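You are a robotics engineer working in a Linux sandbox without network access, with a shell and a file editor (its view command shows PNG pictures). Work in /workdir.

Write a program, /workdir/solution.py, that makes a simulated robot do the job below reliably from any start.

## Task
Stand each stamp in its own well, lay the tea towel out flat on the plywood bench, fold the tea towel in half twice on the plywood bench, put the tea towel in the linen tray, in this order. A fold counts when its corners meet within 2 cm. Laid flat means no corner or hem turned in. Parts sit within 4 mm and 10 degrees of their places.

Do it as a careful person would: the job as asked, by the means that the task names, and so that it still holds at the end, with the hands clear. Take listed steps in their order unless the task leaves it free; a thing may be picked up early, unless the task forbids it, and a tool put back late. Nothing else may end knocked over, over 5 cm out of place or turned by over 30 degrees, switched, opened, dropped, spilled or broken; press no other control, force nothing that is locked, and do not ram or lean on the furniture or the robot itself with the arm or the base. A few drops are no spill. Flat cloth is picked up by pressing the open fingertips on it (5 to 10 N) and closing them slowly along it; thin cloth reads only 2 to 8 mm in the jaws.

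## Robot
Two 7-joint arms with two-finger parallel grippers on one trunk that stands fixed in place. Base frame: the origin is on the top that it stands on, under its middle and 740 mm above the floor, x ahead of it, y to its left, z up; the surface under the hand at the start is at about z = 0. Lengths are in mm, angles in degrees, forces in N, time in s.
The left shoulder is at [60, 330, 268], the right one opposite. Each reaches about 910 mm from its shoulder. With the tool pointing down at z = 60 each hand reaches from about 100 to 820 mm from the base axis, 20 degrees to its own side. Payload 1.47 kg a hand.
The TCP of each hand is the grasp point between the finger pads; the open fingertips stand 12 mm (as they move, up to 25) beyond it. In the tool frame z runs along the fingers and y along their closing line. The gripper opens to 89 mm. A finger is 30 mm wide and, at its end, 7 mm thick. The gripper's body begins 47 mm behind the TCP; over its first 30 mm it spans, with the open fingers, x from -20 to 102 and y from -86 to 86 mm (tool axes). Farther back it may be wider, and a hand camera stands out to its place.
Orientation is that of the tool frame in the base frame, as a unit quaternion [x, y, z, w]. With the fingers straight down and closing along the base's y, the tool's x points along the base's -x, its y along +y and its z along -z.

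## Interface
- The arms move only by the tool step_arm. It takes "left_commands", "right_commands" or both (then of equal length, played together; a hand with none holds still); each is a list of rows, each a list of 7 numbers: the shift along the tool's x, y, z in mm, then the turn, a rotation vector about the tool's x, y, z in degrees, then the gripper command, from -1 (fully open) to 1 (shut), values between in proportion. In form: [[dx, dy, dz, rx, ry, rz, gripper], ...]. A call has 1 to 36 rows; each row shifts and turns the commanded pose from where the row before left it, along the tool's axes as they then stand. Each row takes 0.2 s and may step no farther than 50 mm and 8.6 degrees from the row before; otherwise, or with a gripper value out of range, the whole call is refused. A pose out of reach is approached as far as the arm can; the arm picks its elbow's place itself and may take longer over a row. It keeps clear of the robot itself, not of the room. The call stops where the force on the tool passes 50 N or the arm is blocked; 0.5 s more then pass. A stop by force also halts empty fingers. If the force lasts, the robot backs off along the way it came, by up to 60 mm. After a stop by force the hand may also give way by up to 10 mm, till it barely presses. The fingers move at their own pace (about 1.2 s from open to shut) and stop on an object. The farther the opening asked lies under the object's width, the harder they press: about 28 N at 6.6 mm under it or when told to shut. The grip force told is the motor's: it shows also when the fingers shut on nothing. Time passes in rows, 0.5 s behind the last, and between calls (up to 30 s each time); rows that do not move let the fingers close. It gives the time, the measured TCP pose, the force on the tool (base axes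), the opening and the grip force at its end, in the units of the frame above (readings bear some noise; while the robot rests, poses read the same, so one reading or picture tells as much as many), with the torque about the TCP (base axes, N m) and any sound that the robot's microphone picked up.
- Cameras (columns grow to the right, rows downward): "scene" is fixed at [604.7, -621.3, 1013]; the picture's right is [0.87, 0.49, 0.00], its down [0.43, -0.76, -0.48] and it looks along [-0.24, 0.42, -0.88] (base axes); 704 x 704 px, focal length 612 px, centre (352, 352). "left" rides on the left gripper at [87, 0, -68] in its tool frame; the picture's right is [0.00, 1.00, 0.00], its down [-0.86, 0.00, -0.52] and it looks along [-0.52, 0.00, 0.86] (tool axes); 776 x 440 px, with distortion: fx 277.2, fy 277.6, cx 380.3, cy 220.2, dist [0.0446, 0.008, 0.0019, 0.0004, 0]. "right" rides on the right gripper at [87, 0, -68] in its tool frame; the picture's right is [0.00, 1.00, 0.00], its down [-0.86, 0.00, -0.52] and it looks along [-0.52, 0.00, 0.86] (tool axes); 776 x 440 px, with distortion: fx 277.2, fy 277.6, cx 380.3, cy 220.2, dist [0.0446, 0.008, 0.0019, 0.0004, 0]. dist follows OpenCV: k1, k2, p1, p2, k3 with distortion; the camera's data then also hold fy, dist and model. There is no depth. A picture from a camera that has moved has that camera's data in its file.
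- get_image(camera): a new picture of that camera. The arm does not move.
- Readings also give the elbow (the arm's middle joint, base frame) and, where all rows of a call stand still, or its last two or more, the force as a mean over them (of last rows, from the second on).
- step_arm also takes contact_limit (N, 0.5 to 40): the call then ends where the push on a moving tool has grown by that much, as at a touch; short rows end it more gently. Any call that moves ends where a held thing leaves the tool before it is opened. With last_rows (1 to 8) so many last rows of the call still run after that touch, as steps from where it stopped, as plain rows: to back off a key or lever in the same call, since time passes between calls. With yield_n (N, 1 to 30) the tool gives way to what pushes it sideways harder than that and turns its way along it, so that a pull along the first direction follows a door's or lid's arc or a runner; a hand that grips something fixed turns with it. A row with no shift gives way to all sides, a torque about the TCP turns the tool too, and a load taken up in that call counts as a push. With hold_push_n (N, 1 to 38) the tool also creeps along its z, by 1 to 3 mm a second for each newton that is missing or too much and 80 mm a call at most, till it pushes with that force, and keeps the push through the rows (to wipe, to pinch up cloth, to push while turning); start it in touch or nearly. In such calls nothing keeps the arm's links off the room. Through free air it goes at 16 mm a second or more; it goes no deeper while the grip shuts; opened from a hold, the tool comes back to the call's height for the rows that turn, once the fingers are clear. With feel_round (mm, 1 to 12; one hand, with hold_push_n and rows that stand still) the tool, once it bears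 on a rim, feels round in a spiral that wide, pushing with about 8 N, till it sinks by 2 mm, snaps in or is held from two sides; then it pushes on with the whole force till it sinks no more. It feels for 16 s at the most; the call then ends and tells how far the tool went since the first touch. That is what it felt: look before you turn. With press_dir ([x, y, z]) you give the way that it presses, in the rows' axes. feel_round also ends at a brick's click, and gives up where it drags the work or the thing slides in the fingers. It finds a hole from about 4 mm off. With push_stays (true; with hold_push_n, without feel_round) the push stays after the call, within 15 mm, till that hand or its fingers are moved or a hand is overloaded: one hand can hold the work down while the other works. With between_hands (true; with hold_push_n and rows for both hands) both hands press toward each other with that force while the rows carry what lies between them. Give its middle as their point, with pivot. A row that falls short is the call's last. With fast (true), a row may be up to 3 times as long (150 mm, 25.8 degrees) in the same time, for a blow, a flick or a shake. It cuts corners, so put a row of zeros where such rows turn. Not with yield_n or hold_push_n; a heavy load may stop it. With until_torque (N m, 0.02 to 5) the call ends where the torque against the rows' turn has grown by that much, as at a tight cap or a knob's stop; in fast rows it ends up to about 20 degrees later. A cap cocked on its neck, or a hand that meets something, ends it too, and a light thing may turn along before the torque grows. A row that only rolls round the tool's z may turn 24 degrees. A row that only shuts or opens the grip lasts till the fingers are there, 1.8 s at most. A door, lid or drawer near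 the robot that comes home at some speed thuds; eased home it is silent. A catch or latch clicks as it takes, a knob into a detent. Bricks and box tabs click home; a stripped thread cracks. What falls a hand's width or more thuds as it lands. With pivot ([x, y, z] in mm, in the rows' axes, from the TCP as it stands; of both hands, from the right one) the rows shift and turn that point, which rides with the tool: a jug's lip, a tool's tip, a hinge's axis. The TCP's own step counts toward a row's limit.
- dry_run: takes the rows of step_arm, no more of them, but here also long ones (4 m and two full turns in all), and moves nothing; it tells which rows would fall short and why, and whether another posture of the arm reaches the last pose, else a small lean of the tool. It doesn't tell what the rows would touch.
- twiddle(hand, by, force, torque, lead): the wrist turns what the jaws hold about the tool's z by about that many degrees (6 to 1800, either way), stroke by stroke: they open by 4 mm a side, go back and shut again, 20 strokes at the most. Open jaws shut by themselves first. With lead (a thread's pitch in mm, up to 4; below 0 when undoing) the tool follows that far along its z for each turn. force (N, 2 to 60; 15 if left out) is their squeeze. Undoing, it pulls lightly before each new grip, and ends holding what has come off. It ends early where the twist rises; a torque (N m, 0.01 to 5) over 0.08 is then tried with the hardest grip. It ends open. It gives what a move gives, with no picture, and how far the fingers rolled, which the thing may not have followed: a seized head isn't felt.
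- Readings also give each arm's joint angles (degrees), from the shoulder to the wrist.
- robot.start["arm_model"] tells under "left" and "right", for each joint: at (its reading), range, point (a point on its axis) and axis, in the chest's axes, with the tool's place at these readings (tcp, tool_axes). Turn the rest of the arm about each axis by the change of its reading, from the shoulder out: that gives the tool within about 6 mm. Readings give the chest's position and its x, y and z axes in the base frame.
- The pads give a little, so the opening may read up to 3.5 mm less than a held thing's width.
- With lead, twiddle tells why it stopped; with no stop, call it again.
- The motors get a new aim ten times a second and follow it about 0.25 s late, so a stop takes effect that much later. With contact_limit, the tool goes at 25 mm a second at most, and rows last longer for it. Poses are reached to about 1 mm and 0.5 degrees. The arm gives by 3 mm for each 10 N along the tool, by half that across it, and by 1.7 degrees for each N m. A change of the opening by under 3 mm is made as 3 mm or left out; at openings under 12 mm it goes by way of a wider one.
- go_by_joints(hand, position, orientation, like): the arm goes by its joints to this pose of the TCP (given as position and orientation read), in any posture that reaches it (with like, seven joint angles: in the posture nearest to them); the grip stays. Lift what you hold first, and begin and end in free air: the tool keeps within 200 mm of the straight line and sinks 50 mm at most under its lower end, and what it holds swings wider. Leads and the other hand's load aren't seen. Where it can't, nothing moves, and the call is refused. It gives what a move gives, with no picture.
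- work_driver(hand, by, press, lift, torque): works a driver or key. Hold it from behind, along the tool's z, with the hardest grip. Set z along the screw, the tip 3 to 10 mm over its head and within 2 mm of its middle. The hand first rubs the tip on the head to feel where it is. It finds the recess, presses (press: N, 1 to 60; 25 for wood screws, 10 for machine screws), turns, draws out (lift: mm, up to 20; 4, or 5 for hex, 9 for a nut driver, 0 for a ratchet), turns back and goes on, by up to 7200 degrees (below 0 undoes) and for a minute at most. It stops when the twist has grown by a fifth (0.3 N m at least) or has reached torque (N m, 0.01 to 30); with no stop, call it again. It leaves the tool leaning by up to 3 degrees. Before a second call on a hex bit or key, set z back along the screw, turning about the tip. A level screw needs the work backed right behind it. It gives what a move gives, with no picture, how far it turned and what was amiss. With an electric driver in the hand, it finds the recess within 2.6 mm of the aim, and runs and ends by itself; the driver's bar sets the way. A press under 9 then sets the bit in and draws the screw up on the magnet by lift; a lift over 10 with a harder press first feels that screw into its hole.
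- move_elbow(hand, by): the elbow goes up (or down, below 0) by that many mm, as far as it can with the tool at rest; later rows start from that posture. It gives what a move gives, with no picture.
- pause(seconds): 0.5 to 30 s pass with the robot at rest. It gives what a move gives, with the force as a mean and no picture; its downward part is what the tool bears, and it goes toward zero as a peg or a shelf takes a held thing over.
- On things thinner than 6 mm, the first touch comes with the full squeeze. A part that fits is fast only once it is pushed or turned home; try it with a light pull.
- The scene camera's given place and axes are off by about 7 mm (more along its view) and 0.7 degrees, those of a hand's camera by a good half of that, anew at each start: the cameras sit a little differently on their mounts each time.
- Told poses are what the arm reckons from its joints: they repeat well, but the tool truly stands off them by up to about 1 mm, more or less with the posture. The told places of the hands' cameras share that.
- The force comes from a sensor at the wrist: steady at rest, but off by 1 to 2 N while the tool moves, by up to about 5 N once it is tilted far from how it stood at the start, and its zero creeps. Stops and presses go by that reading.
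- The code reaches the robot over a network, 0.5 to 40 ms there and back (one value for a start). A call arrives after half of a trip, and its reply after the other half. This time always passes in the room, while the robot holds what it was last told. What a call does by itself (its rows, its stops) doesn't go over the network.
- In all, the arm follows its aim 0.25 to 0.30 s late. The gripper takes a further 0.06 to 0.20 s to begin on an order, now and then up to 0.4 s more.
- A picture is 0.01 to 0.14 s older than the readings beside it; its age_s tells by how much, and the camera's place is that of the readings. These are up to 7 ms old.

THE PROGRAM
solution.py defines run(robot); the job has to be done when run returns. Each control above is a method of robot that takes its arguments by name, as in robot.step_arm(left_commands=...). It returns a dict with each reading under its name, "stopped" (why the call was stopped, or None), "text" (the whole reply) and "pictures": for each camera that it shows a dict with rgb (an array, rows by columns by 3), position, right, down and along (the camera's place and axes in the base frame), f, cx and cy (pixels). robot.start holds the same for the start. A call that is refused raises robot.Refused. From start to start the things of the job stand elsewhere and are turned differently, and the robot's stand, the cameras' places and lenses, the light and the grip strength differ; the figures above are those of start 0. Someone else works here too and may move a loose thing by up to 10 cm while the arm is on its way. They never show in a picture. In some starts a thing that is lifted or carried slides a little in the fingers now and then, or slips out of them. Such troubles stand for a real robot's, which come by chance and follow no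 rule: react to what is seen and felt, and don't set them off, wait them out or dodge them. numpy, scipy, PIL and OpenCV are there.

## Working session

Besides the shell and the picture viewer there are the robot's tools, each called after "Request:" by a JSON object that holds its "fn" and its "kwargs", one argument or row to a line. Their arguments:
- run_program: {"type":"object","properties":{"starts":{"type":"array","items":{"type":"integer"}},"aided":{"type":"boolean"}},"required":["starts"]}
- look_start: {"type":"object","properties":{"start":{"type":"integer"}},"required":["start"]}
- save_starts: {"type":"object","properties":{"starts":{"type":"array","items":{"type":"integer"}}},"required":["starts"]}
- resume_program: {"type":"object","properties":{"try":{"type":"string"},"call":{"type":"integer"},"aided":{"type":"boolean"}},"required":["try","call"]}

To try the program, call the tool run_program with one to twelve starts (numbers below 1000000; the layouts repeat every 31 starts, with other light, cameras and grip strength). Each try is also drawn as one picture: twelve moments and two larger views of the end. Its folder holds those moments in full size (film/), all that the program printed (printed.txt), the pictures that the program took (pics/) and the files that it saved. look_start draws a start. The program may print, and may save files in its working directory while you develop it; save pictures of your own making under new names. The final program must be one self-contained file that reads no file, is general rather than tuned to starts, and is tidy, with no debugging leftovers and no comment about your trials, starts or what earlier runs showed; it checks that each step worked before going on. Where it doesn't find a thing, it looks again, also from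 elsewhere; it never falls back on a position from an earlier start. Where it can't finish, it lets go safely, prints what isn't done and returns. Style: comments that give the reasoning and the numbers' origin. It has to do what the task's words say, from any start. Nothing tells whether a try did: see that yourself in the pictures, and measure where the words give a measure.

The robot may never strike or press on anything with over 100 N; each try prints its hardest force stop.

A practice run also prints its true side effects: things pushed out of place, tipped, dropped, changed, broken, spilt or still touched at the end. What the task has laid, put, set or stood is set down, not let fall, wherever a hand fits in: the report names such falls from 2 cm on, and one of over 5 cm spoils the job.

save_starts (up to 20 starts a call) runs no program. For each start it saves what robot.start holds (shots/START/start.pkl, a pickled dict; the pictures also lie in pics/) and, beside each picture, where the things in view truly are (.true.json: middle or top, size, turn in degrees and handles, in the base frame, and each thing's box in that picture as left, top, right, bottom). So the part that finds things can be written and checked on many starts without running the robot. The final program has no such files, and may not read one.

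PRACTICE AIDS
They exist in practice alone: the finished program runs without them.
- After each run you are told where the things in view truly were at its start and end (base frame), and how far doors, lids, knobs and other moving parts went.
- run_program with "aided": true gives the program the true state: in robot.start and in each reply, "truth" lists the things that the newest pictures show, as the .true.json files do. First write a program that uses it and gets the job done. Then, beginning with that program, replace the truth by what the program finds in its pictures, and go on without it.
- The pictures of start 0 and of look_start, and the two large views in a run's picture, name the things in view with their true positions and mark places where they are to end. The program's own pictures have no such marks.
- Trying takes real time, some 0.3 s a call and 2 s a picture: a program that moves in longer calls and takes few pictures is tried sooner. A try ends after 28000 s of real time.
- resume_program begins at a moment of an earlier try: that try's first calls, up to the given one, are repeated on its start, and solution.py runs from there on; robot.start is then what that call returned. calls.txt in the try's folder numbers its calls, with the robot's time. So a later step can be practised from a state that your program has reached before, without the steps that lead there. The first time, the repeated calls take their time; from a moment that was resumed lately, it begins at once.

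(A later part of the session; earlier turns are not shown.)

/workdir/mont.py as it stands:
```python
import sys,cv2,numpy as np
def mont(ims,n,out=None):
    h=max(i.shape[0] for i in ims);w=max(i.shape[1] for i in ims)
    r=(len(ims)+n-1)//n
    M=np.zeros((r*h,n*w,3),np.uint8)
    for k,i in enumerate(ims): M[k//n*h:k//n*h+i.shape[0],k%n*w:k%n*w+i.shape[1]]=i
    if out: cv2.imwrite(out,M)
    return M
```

View /workdir/v/a.jpg

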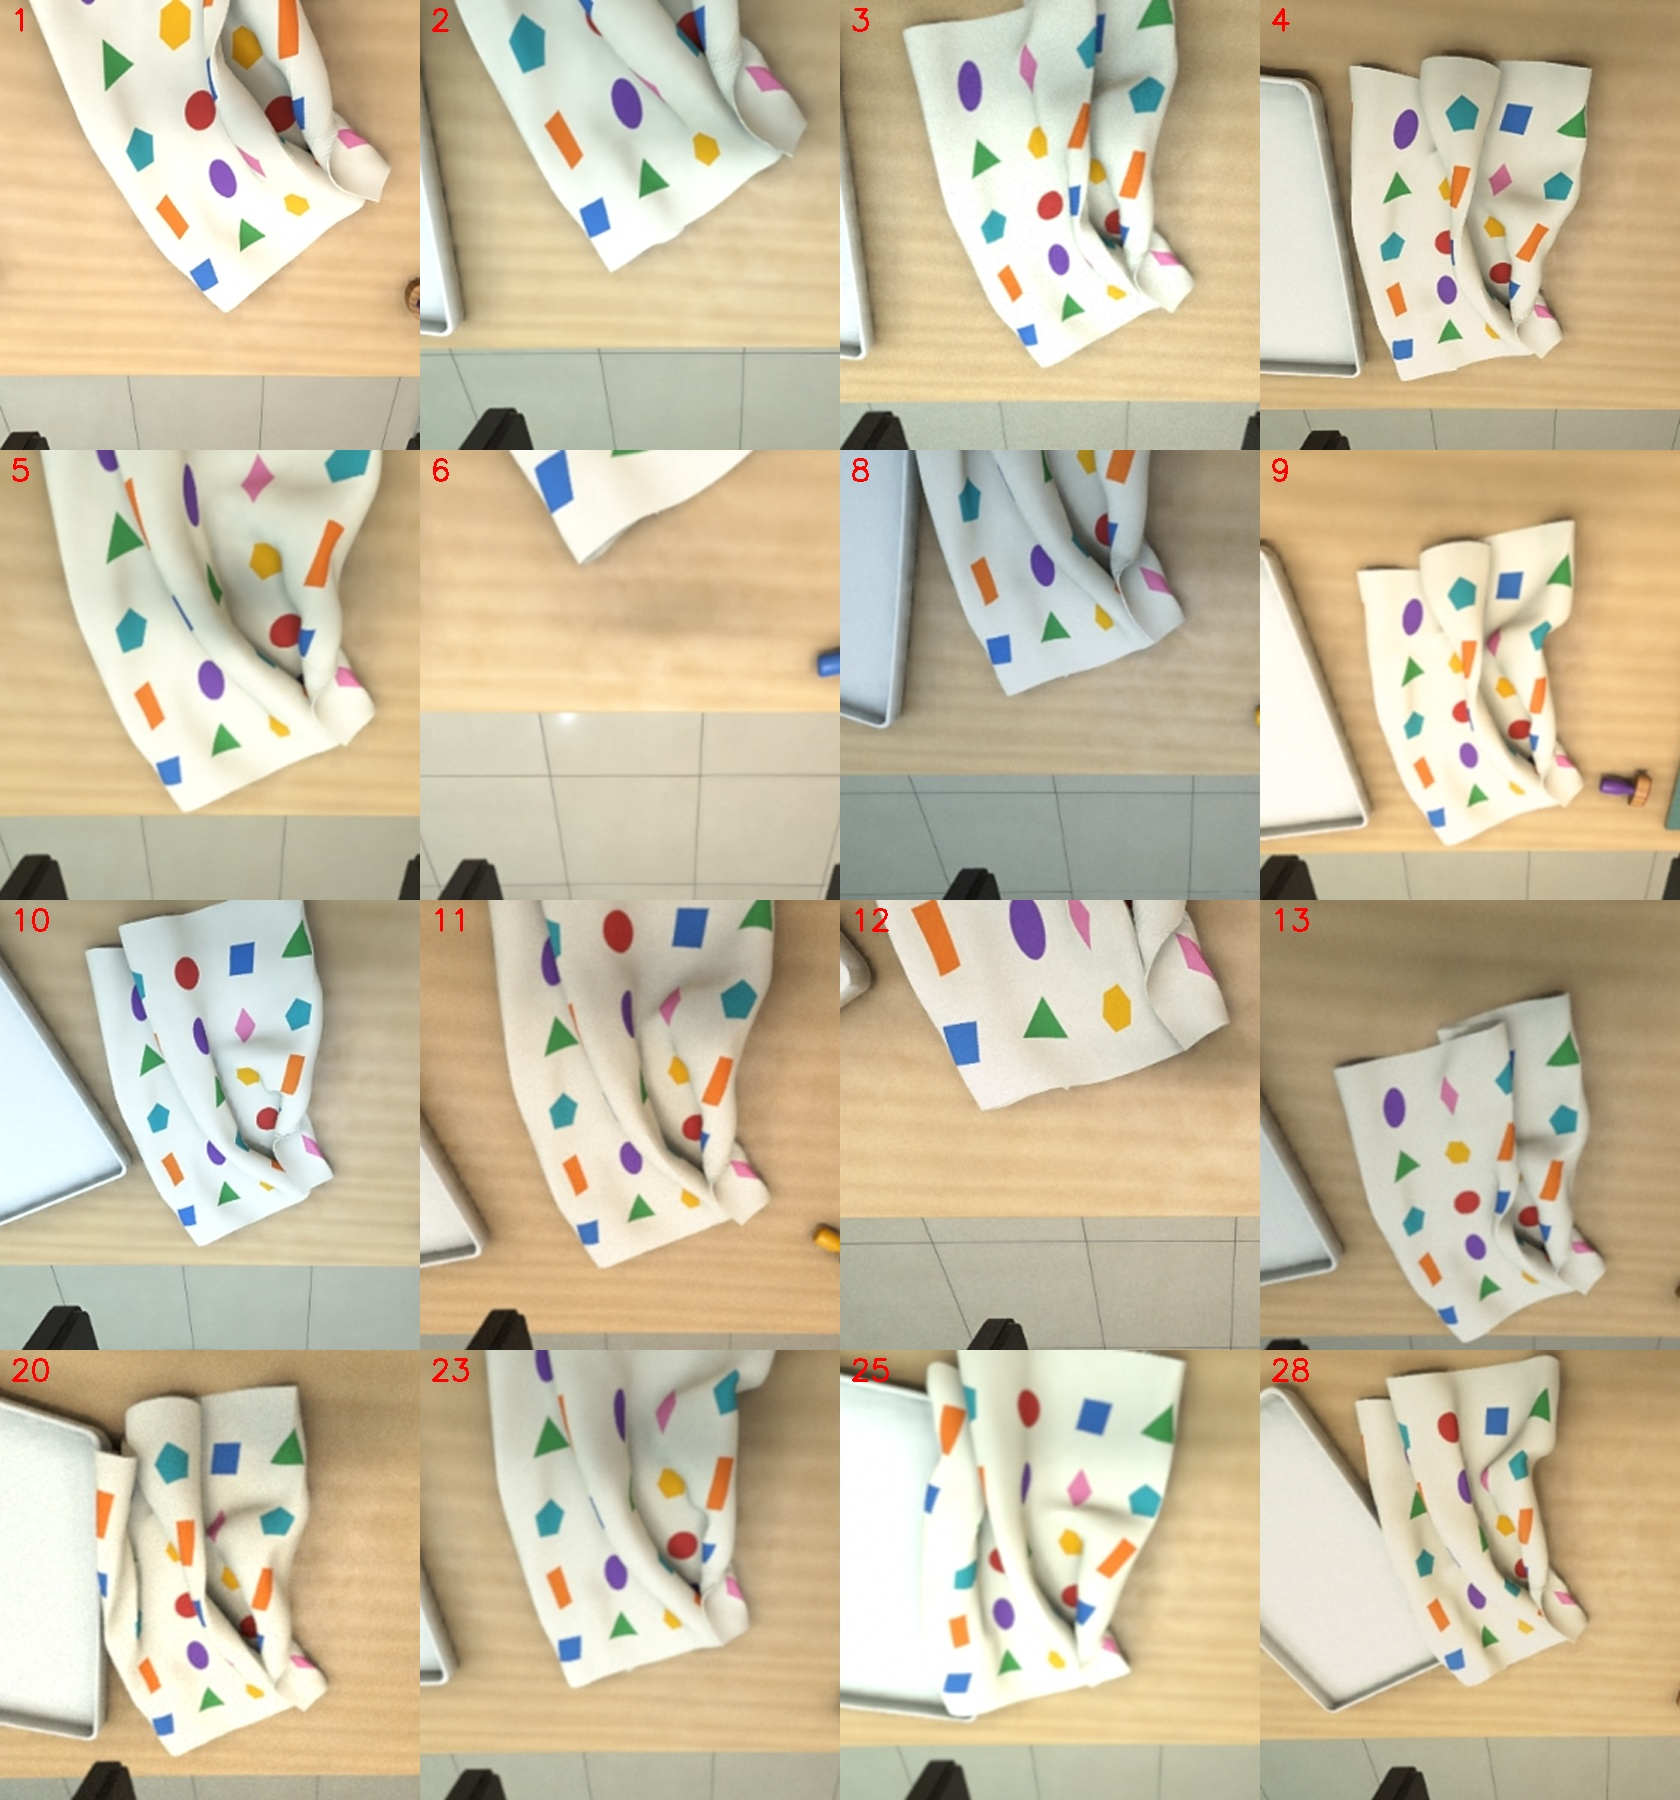

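View /workdir/v/b.jpg

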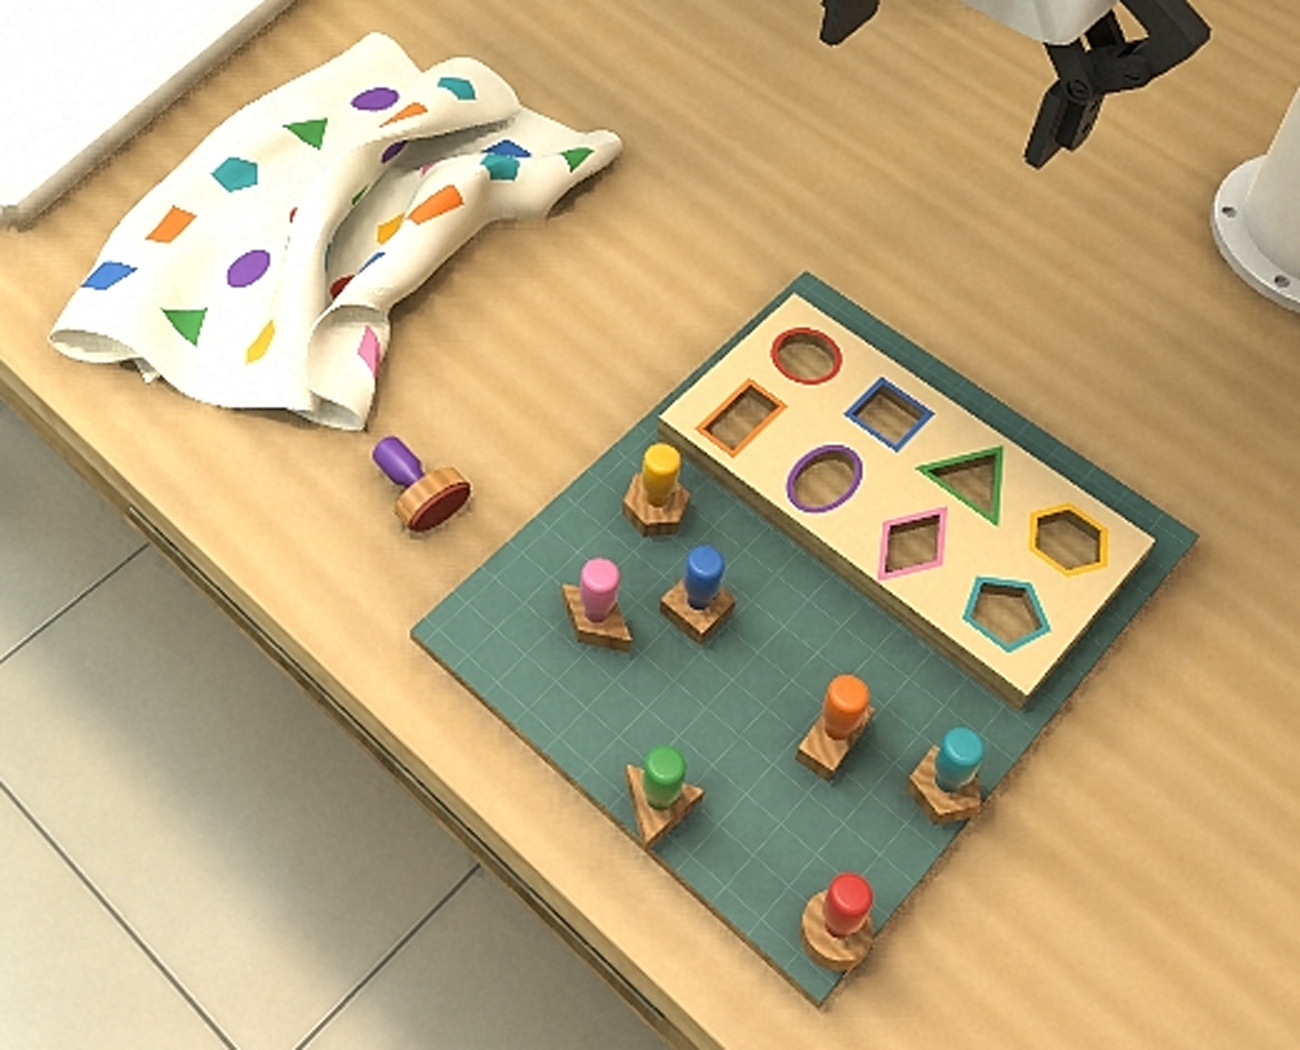

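```bash
cd /workdir; python3 -c "
import pickle
for s in list(range(0,40,3)):
    st=pickle.load(open(f'shots/{s}/start.pkl','rb'))
    p=st['pictures']
    print(s,st['left_position'],st['left_joint angles'],st['right_position'],st['right_joint angles'],p['left']['f'],p['left']['rgb'].shape,p['right']['f'],p['scene']['rgb'].shape, p['left']['dist'][:2])
"
cat > solution.py <<'E'
import numpy as np, pickle, time
from scipy.spatial.transform import Rotation as Rot
R0=np.diag([-1.,1,-1])
def down(yaw,pitch=0): return Rot.from_euler('z',yaw,degrees=True).as_matrix()@R0@Rot.from_euler('y',pitch,degrees=True).as_matrix()
class B:
    def __init__(s,robot):
        s.r=robot;s.last=robot.start;s.g={'left':-1,'right':-1};s.log=[]
    def pose(s,h): return np.array(s.last[h+'_position']),Rot.from_quat(s.last[h+'_orientation']).as_matrix()
    def move(s,h,p,R,g=None,v=40,**k):
        p0,Ra=s.pose(h);p=np.array(p,float)
        if g is not None: s.g[h]=g
        w=Rot.from_matrix(Ra.T@R).as_rotvec(degrees=True)
        n=int(max(1,np.ceil(np.linalg.norm(p-p0)/v),np.ceil(np.linalg.norm(w)/8)))
        rows=[]
        for i in range(n):
            Ri=Ra@Rot.from_rotvec(w*i/n,degrees=True).as_matrix()
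            rows.append([*map(float,Ri.T@(p-p0)/n),*map(float,w/n),s.g[h]])
        t=time.time()
        s.last=s.r.step_arm(**{h+'_commands':rows},**k)
        q,Rq=s.pose(h)
        print(h,n,'err',np.round(q-p,1),np.round(Rot.from_matrix(R.T@Rq).as_rotvec(degrees=True),2),s.last['stopped'],s.last[h+'_joint angles'],'t',s.last['time'],round(time.time()-t,1),list(s.last['pictures']))
    def pic(s,c):
        t=time.time()
        r=s.r.get_image(camera=c);p=dict(r['pictures'][c]);print('pic',round(time.time()-t,1),r.keys() if not s.log else '')
        s.log.append(dict(cam=c,pic=p,left=s.pose('left'),right=s.pose('right'),truth=r.get('truth')))
def run(robot):
    b=B(robot)
    T={t['name']:t for t in robot.start['truth']} if isinstance(robot.start['truth'],list) else None
    print(str(robot.start['truth'])[:300])
    c=np.array(T['stamp holder']['centre'])
    b.move('right',[380,-80,300],down(0));print(b.last['text']);b.pic('right')
    b.move('left',c+[0,0,120],down(0));b.pic('left')
    b.move('left',c+[0,0,60],down(-90));b.pic('left')
    b.move('left',c+[0,0,120],down(-179));b.pic('left')
    b.move('left',c+[150,0,130],down(-179));b.pic('left')
    b.move('left',c+[150,0,130],down(-90));b.pic('left')
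    b.move('left',c+[150,0,130],down(-10));b.pic('left')
    t=np.array(T['square stamp']['centre'])
    b.move('left',t+[0,0,80],down(-10),g=0);b.pic('left')
    b.move('left',t+[0,0,22],down(-10),g=0);b.pic('left')
    b.move('left',t+[0,0,22],down(-10),g=1);print(b.last['text'])
    b.move('left',t+[0,0,22],down(-10),g=1);print(b.last['text']);b.pic('left')
    b.move('left',t+[0,0,80],down(-10),g=1);b.pic('left')
    b.pic('scene')
    pickle.dump(b.log,open('log.pkl','wb'))
E
```

```text
0 [426.1, 453.3, 257.8] [-28.6, -17.3, 8.9, 129.5, 2.9, 67.7, 158.8] [386.8, -61.0, 292.5] [37.4, -10.7, 1.9, 117.7, 0.4, 73.0, -140.8] 277.2 (440, 776, 3) 277.2 (704, 704, 3) [0.0446 0.008 ]
3 [400.9, 230.9, 294.4] [36.8, -25.4, -16.9, 129.3, -7.5, 75.2, -156.8] [361.8, -149.4, 312.2] [62.0, -27.8, -24.7, 126.8, -11.5, 79.1, -137.9] 277.2 (440, 776, 3) 277.2 (704, 704, 3) [0.0446 0.008 ]
6 [399.2, 350.4, 266.1] [-41.1, -32.0, 30.9, 135.6, 16.6, 73.2, 160.9] [505.5, -73.2, 269.5] [3.5, 8.1, 28.4, 101.3, -4.1, 71.6, -147.0] 277.2 (440, 776, 3) 277.2 (704, 704, 3) [0.0446 0.008 ]
9 [402.0, 228.5, 314.0] [69.9, -33.9, -40.7, 125.0, -21.4, 82.5, -142.7] [384.7, -73.9, 347.9] [37.9, -12.5, 0.3, 110.5, 0.1, 82.0, -141.7] 277.2 (440, 776, 3) 277.2 (704, 704, 3) [0.0446 0.008 ]
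12 [363.4, 286.4, 331.0] [45.6, -38.8, -26.1, 129.8, -16.0, 86.3, -154.2] [459.0, -60.0, 259.4] [29.2, 1.2, 4.9, 110.3, -0.1, 68.4, -145.8] 277.2 (440, 776, 3) 277.2 (704, 704, 3) [0.0446 0.008 ]
15 [394.4, 241.8, 323.9] [49.7, -29.9, -26.8, 125.7, -13.2, 81.7, -152.1] [460.0, -51.0, 351.4] [29.9, 2.0, 5.1, 94.3, -0.1, 83.7, -145.0] 277.2 (440, 776, 3) 277.2 (704, 704, 3) [0.0446 0.008 ]
18 [360.1, 509.5, 358.5] [-42.4, -25.0, 8.8, 119.3, 3.7, 85.4, 145.3] [463.1, 18.2, 354.2] [32.4, 11.6, 9.8, 82.1, -2.0, 86.3, -137.7] 277.2 (440, 776, 3) 277.2 (704, 704, 3) [0.0446 0.008 ]
21 [380.4, 263.0, 341.0] [49.7, -34.1, -27.2, 125.1, -15.0, 86.2, -152.4] [372.6, -121.6, 325.9] [57.4, -21.4, -19.5, 120.7, -7.2, 79.7, -139.2] 277.2 (440, 776, 3) 277.2 (704, 704, 3) [0.0446 0.008 ]
24 [444.7, 295.3, 259.3] [53.9, -24.1, -42.3, 128.8, -17.2, 70.3, -160.0] [380.3, -92.9, 320.8] [48.5, -15.9, -10.3, 117.8, -2.9, 77.9, -140.9] 277.2 (440, 776, 3) 277.2 (704, 704, 3) [0.0446 0.008 ]
27 [426.7, 477.4, 277.7] [-60.2, -19.4, 33.6, 124.7, 11.1, 72.1, 148.3] [461.7, -35.0, 343.1] [28.9, 4.0, 7.7, 93.4, -0.5, 82.6, -143.3] 277.2 (440, 776, 3) 277.2 (704, 704, 3) [0.0446 0.008 ]
30 [444.4, 295.8, 276.6] [82.7, -43.9, -58.5, 124.3, -36.5, 83.8, -142.4] [461.8, -27.4, 329.6] [24.5, 4.8, 13.2, 94.7, -1.1, 80.7, -142.2] 277.2 (440, 776, 3) 277.2 (704, 704, 3) [0.0446 0.008 ]
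33 [355.9, 296.2, 318.0] [56.4, -45.9, -33.4, 132.5, -23.3, 88.4, -147.6] [462.1, 14.0, 311.7] [29.5, 10.2, 12.4, 90.9, -2.2, 79.2, -137.9] 277.2 (440, 776, 3) 277.2 (704, 704, 3) [0.0446 0.008 ]
36 [405.1, 407.8, 301.7] [-60.9, -32.6, 37.6, 127.7, 19.5, 79.8, 148.5] [501.0, -35.3, 339.6] [11.1, 11.7, 26.1, 85.5, -5.2, 84.1, -142.6] 277.2 (440, 776, 3) 277.2 (704, 704, 3) [0.0446 0.008 ]
39 [388.6, 251.5, 341.4] [65.9, -37.1, -37.0, 123.1, -21.2, 88.2, -144.4] [378.1, -101.9, 302.1] [53.5, -17.7, -15.5, 122.1, -4.8, 75.0, -140.0] 277.2 (440, 776, 3) 277.2 (704, 704, 3) [0.0446 0.008 ]
```

Request:
{"fn": "run_program", "kwargs": {
  "starts": [0],
  "aided": true
}}

```text
start 0: the program ran to its end; ended at 24 s after 24 calls; force stops 0; side effects: stamp square is still touched; picture: runs/003_start0/film.png
truly, at the start (base frame, mm): round stamp middle [555.0, 492.0, 13.0], turned -3.0 degrees; square stamp middle [431.0, 268.0, 35.0], turned 16.0 degrees; triangle stamp middle [526.0, 335.0, 35.0], turned 90.0 degrees; hexagon stamp middle [458.0, 161.0, 26.0], turned 83.0 degrees; oblong stamp middle [484.0, 322.0, 35.0], turned 167.0 degrees; oval stamp middle [491.0, 250.0, 35.0], turned -142.0 degrees; diamond stamp middle [548.0, 260.0, 35.0], turned 2.0 degrees; pentagon stamp middle [474.0, 449.0, 26.0], turned -82.0 degrees; tea towel middle [419.0, -66.0, 10.0], its own corners [[573.0, -75.0, 1.0], [534.0, 15.0, 29.0], [273.0, -16.0, 1.0], [298.0, -122.0, 1.0]], 41% lying open; plywood bench top [186.0, -40.0, 0.0], turned 90.0 degrees; linen tray top [386.0, -426.0, 4.0], turned 111.0 degrees; stamp board middle [406.0, 305.0, 5.0], turned 90.0 degrees; stamp holder middle [336.0, 305.0, 18.0], turned 90.0 degrees
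truly, at the end (base frame, mm): round stamp middle [555.0, 492.0, 13.0], turned -3.0 degrees; square stamp middle [431.0, 268.0, 93.0], turned 16.0 degrees; triangle stamp middle [526.0, 335.0, 35.0], turned 90.0 degrees; hexagon stamp middle [458.0, 161.0, 26.0], turned 83.0 degrees; oblong stamp middle [484.0, 322.0, 35.0], turned 167.0 degrees; oval stamp middle [491.0, 250.0, 35.0], turned -142.0 degrees; diamond stamp middle [548.0, 260.0, 35.0], turned 2.0 degrees; pentagon stamp middle [474.0, 449.0, 26.0], turned -82.0 degrees; tea towel middle [419.0, -66.0, 10.0], its own corners [[573.0, -75.0, 1.0], [534.0, 15.0, 29.0], [273.0, -16.0, 1.0], [298.0, -122.0, 1.0]], 41% lying open; plywood bench top [186.0, -40.0, 0.0], turned 90.0 degrees; linen tray top [386.0, -426.0, 4.0], turned 111.0 degrees; stamp board middle [406.0, 305.0, 5.0], turned 90.0 degrees; stamp holder middle [336.0, 305.0, 18.0], turned 90.0 degrees
 3.1 []
pic 1.5 
left 4 err [-0.7 -0.2  0. ] [ 0.    0.   -0.15] None [13.0, -2.1, -9.6, 133.4, -0.5, 48.7, 4.8] t 11.1 1.9 []
pic 1.8 
left 12 err [0.4 0.3 0. ] [-0.08 -0.08  0.  ] None [10.4, -2.0, -7.1, 133.3, -0.3, 48.6, 93.5] t 14.9 3.1 []
pic 1.4 
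left 11 err [ 0.   0.6 -0.3] [-0.24 -0.09  0.1 ] None [8.3, -2.0, -4.9, 133.4, -0.5, 48.5, 173.6] t 17.8 2.6 []
pic 1.7 
left 2 err [-0.2 -0.4  0.7] [0.26 0.32 0.1 ] None [-16.5, -8.2, 26.1, 145.3, 5.6, 42.4, 175.1] t 19.4 2.0 []
pic 1.5 
left 2 err [-0.2 -0.3 -0.7] [-0.24 -0.09 -0.02] None [-92.8, -6.4, 103.9, 148.0, 11.6, 30.9, 171.2] t 20.8 1.9 []
pic 1.5 
left 1 err [0.8 0.8 0.5] [ 0.21 -0.25 -0.13] None [-93.0, -6.0, 103.6, 148.0, 11.8, 30.9, 170.7] t 22.2 1.8 []
time: 22.2
left_position: [431.8, 268.8, 57.5]
left_orientation: [0.086, 0.996, -0.002, 0.002]
left_force: [0.1, 0.4, 0.5]
left_torque: [-0.03, 0.02, -0.01]
left_gripper_width: 17.6
left_gripper_force: 27.9
left_joint angles: [-93.0, -6.0, 103.6, 148.0, 11.8, 30.9, 170.7]
left_elbow: [113.0, 290.1, 558.0]
right_position: [379.8, -80.0, 300.2]
right_orientation: [0.001, 1.0, 0.0, 0.0]
right_force: [0.0, -0.2, 0.3]
right_torque: [0.03, 0.0, -0.01]
right_gripper_width: 88.7
right_gripper_force: 0.0
right_joint angles: [36.8, -14.1, 1.1, 119.8, 0.3, 74.3, -142.2]
right_elbow: [43.0, -341.7, 565.1]
left joints allow a turn about the tool's z of: [350.0, -40.0]
chest position: [0.0, 0.0, 268.0]
chest axes: [[1.0, 0.0, 0.0], [0.0, 1.0, 0.0], [0.0, 0.0, 1.0]]
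left 1 err [-0.2  0.3  0.5] [-0.22  0.13 -0.24] None [-90.5, -7.6, 101.6, 147.7, 13.9, 31.6, 169.5] t 22.9 1.2 []
time: 22.9
left_position: [430.8, 268.3, 57.5]
left_orientation: [0.085, 0.996, 0.002, -0.001]
left_force: [-0.1, 0.6, 1.2]
left_torque: [-0.04, 0.0, 0.0]
left_gripper_width: 17.6
left_gripper_force: 27.9
left_joint angles: [-90.5, -7.6, 101.6, 147.7, 13.9, 31.6, 169.5]
left_elbow: [111.9, 281.0, 557.0]
right_position: [379.8, -80.0, 300.2]
right_orientation: [0.001, 1.0, 0.0, 0.0]
right_force: [0.2, -0.5, 0.3]
right_torque: [0.08, 0.02, 0.0]
right_gripper_width: 88.7
right_gripper_force: 0.1
right_joint angles: [36.8, -14.1, 1.1, 119.8, 0.3, 74.3, -142.2]
right_elbow: [43.0, -341.7, 565.1]
left joints allow a turn about the tool's z of: [350.0, -40.0]
chest position: [0.0, 0.0, 268.0]
chest axes: [[1.0, 0.0, 0.0], [0.0, 1.0, 0.0], [0.0, 0.0, 1.0]]
pic 1.7 
left 2 err [ 0.4 -0.7  0.2] [0.01 0.11 0.55] None [-56.6, -17.6, 66.4, 144.6, 22.9, 45.1, 161.7] t 24.0 1.5 []
pic 1.4 
pic 1.4
```

```bash
cd /workdir; ls -R runs/003_start0 | head -60; head -30 runs/003_start0/printed.txt | cut -c1-400; cat runs/003_start0/calls.txt | head -8 | cut -c1-200
python3 -c "
import pickle
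from mont import *
L=pickle.load(open('runs/003_start0/log.pkl','rb'))
mont([l['pic']['rgb'][...,::-1] for l in L if l['cam']=='left'],2,'v/a.jpg')
"
```

```text
runs/003_start0:
calls.txt
film
film.png
log.pkl
pics
printed.txt
solution.py

runs/003_start0/film:
00_0s.png
01_6s.png
02_6s.png
03_11s.png
04_11s.png
05_18s.png
06_18s.png
07_23s.png
08_23s.png
09_24s.png
10_24s.png
11_24s.png

runs/003_start0/pics:
000_left.json
000_left.png
000_right.json
000_right.png
000_scene.json
000_scene.png
002_right.json
002_right.png
004_left.json
004_left.png
007_left.json
007_left.png
009_left.json
009_left.png
012_left.json
012_left.png
014_left.json
014_left.png
017_left.json
017_left.png
019_left.json
019_left.png
021_left.json
021_left.png
025_left.json
025_left.png
027_left.json
027_left.png
028_scene.json
028_scene.png
[{'name': 'round stamp', 'centre': [555.0, 492.0, 13.0], 'size': [30.0, 30.0, 52.0], 'yaw': -3.0, 'tilt': 100, 'foot_top_z': [-8.0, 33.0]}, {'name': 'square stamp', 'centre': [431.0, 268.0, 35.0], 'size': [26.0, 26.0, 52.0], 'yaw': 16.0, 'tilt': 0, 'foot_top_z': [9.0, 61.0]}, {'name': 'triangle stam
right 1 err [-0.2  0.  -1. ] [0. 0. 0.] None [36.8, -14.2, 1.1, 120.0, 0.3, 74.1, -142.2] t 0.9 1.0 []
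time: 0.9
left_position: [426.1, 453.4, 257.8]
left_orientation: [0.001, 1.0, 0.0, 0.0]
left_force: [0.0, 0.0, 0.0]
left_torque: [0.0, 0.0, 0.0]
left_gripper_width: 88.7
left_gripper_force: 0.0
left_joint angles: [-28.6, -17.3, 8.9, 129.5, 2.9, 67.7, 158.8]
left_elbow: [31.0, 305.0, 563.2]
right_position: [379.8, -80.0, 299.0]
right_orientation: [0.0, 1.0, 0.0, 0.0]
right_force: [0.4, -0.2, 0.2]
right_torque: [0.03, 0.05, 0.0]
right_gripper_width: 88.7
right_gripper_force: 0.0
right_joint angles: [36.8, -14.2, 1.1, 120.0, 0.3, 74.1, -142.2]
right_elbow: [43.0, -341.7, 565.1]
right joints allow a turn about the tool's z of: [360.0, -30.0]
chest position: [0.0, 0.0, 268.0]
chest axes: [[1.0, 0.0, 0.0], [0.0, 1.0, 0.0], [0.0, 0.0, 1.0]]
pic 1.5 dict_keys(['stopped', 'text', 'taken', 'truth', 'pictures'])
left 6 err [-0.3  0.2  0.1] [-0.11  0.    0.11] None [-18.7, -35.2, 25.0, 161.5, 17.8, 52.4, 171.0] t 2.9 2.4 []
pic 1.7 
left 12 err [ 0.  -0.7 -0.4] [ 0.   -0.32 -0.16] None [-3.2, -21.9, 9.7, 166.4, 7.0, 35.4, 90.3] t 5.9 3.2 []
pic 1.7 
left 12 err [0.6 0.1 0. ] [0.   0.   0.08] None [12.1, -32.3, -7.3, 161.8, -5.0, 50.5, 10.0] t 8.9 3.1 []
pic 1.5 
left 4 err [-0.7 -0.2  0. ] [ 0.    0.   -0.15] None [13.0, -2.1, -9.6, 133.4, -0.5, 48.7, 4.8] t 11.1 1.9 []
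1 0.9 s step_arm
2 0.9 s get_image
3 2.9 s step_arm
4 2.9 s get_image
5 5.9 s step_arm
6 5.9 s get_image
7 8.9 s step_arm
8 9.0 s get_image
```

View /workdir/v/a.jpg

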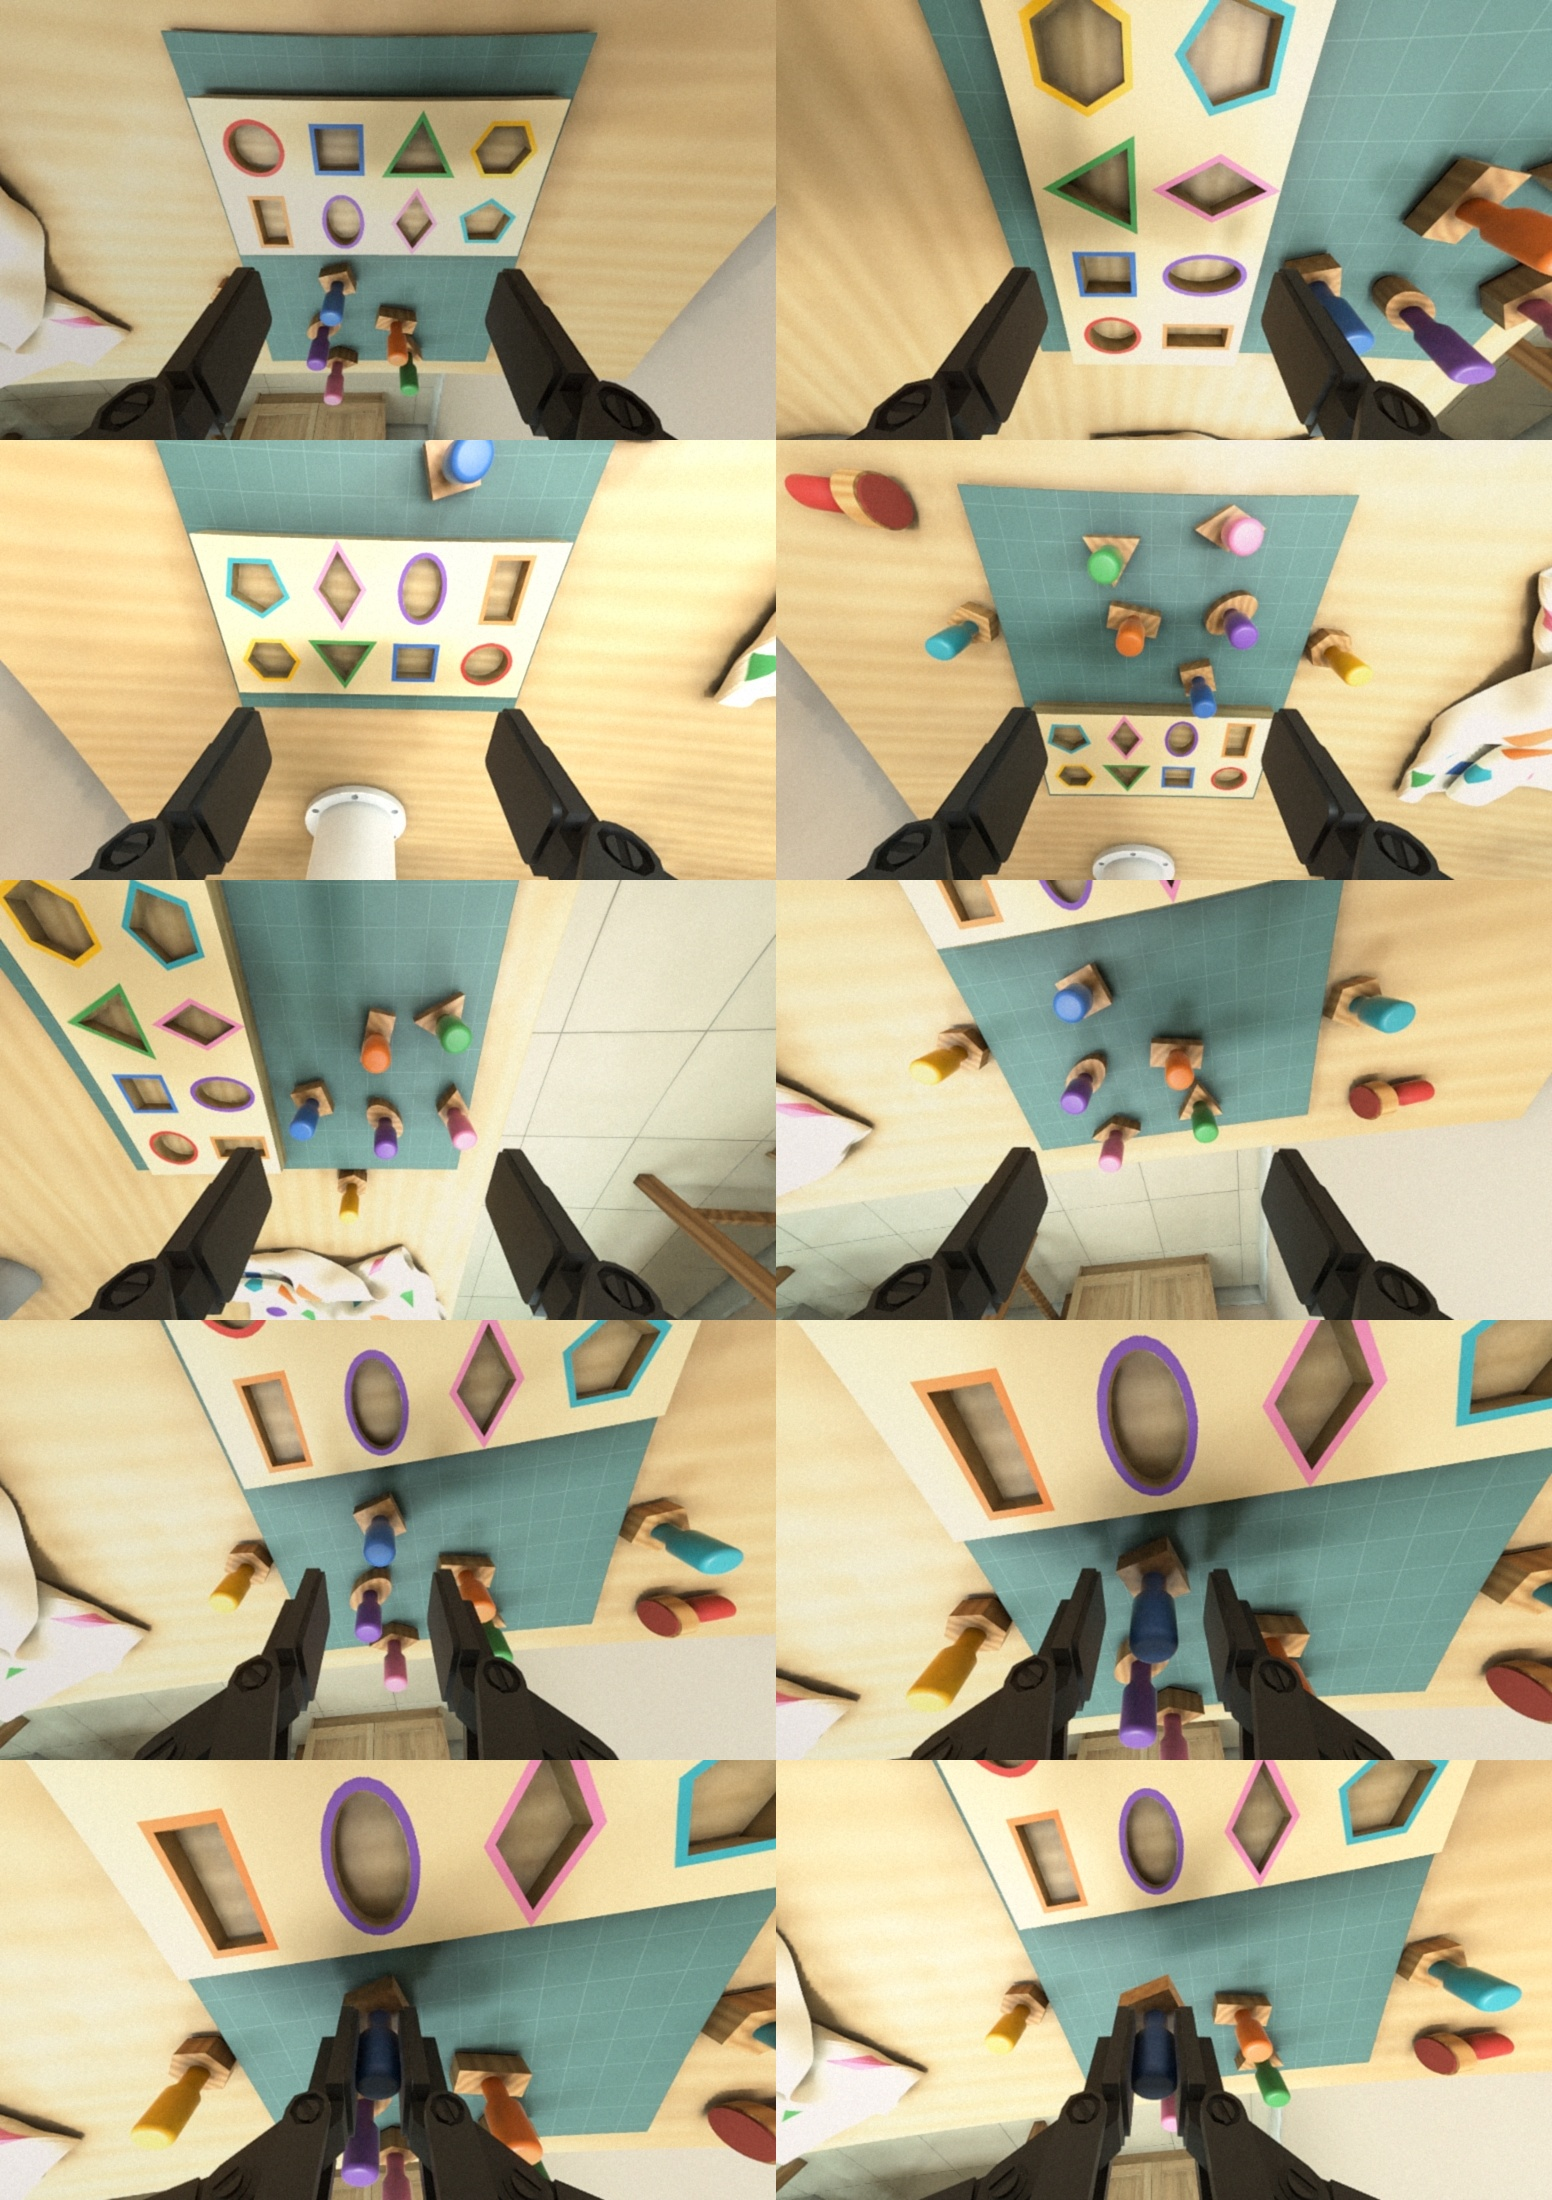

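```bash
cd /workdir; cat > cam.py <<'E'
import numpy as np, cv2
class Cam:
    def __init__(s,p):
        s.rgb=p['rgb'];s.pos=np.array(p['position'],float)
        u,_,vt=np.linalg.svd(np.array([p['right'],p['down'],p['along']],float));s.R=u@vt
        s.f=np.array([p['f'],p.get('fy',p['f'])]);s.c=np.array([p['cx'],p['cy']]);s.d=np.array(p.get('dist',[0]*5),float)
    def proj(s,P):
        q=(np.asarray(P,float)-s.pos)@s.R.T;z=np.maximum(q[...,2],1e-3);x=q[...,0]/z;y=q[...,1]/z
        k1,k2,p1,p2,k3=s.d;r=x*x+y*y;g=1+r*(k1+r*(k2+r*k3))
        return np.stack([x*g+2*p1*x*y+p2*(r+2*x*x),y*g+p1*(r+2*y*y)+2*p2*x*y],-1)*s.f+s.c
    def ortho(s,x0,x1,y0,y1,z,k):
        X,Y=np.meshgrid(np.arange(x0,x1,1/k),np.arange(y0,y1,1/k),indexing='ij')
        uv=s.proj(np.stack([X,Y,X*0+z],-1)).astype(np.float32)
        return cv2.remap(s.rgb,uv[...,0],uv[...,1],cv2.INTER_CUBIC)
E
python3 -c "
import pickle
from mont import *
from cam import *
L=pickle.load(open('runs/003_start0/log.pkl','rb'))
ims=[]
for i in (1,3):
    c=Cam(L[i]['pic']);o=c.ortho(336-65,336+65,305-120,305+120,27,6).copy()
    for x in range(5,130,10):
      for y in range(0,240,10): cv2.circle(o,(y*6,x*6),2 if (x!=65 and y!=120) else 4,(0,0,0),-1)
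    ims.append(o[...,::-1])
mont(ims,1,'v/a.jpg')
"
```

```text
(no output)
```

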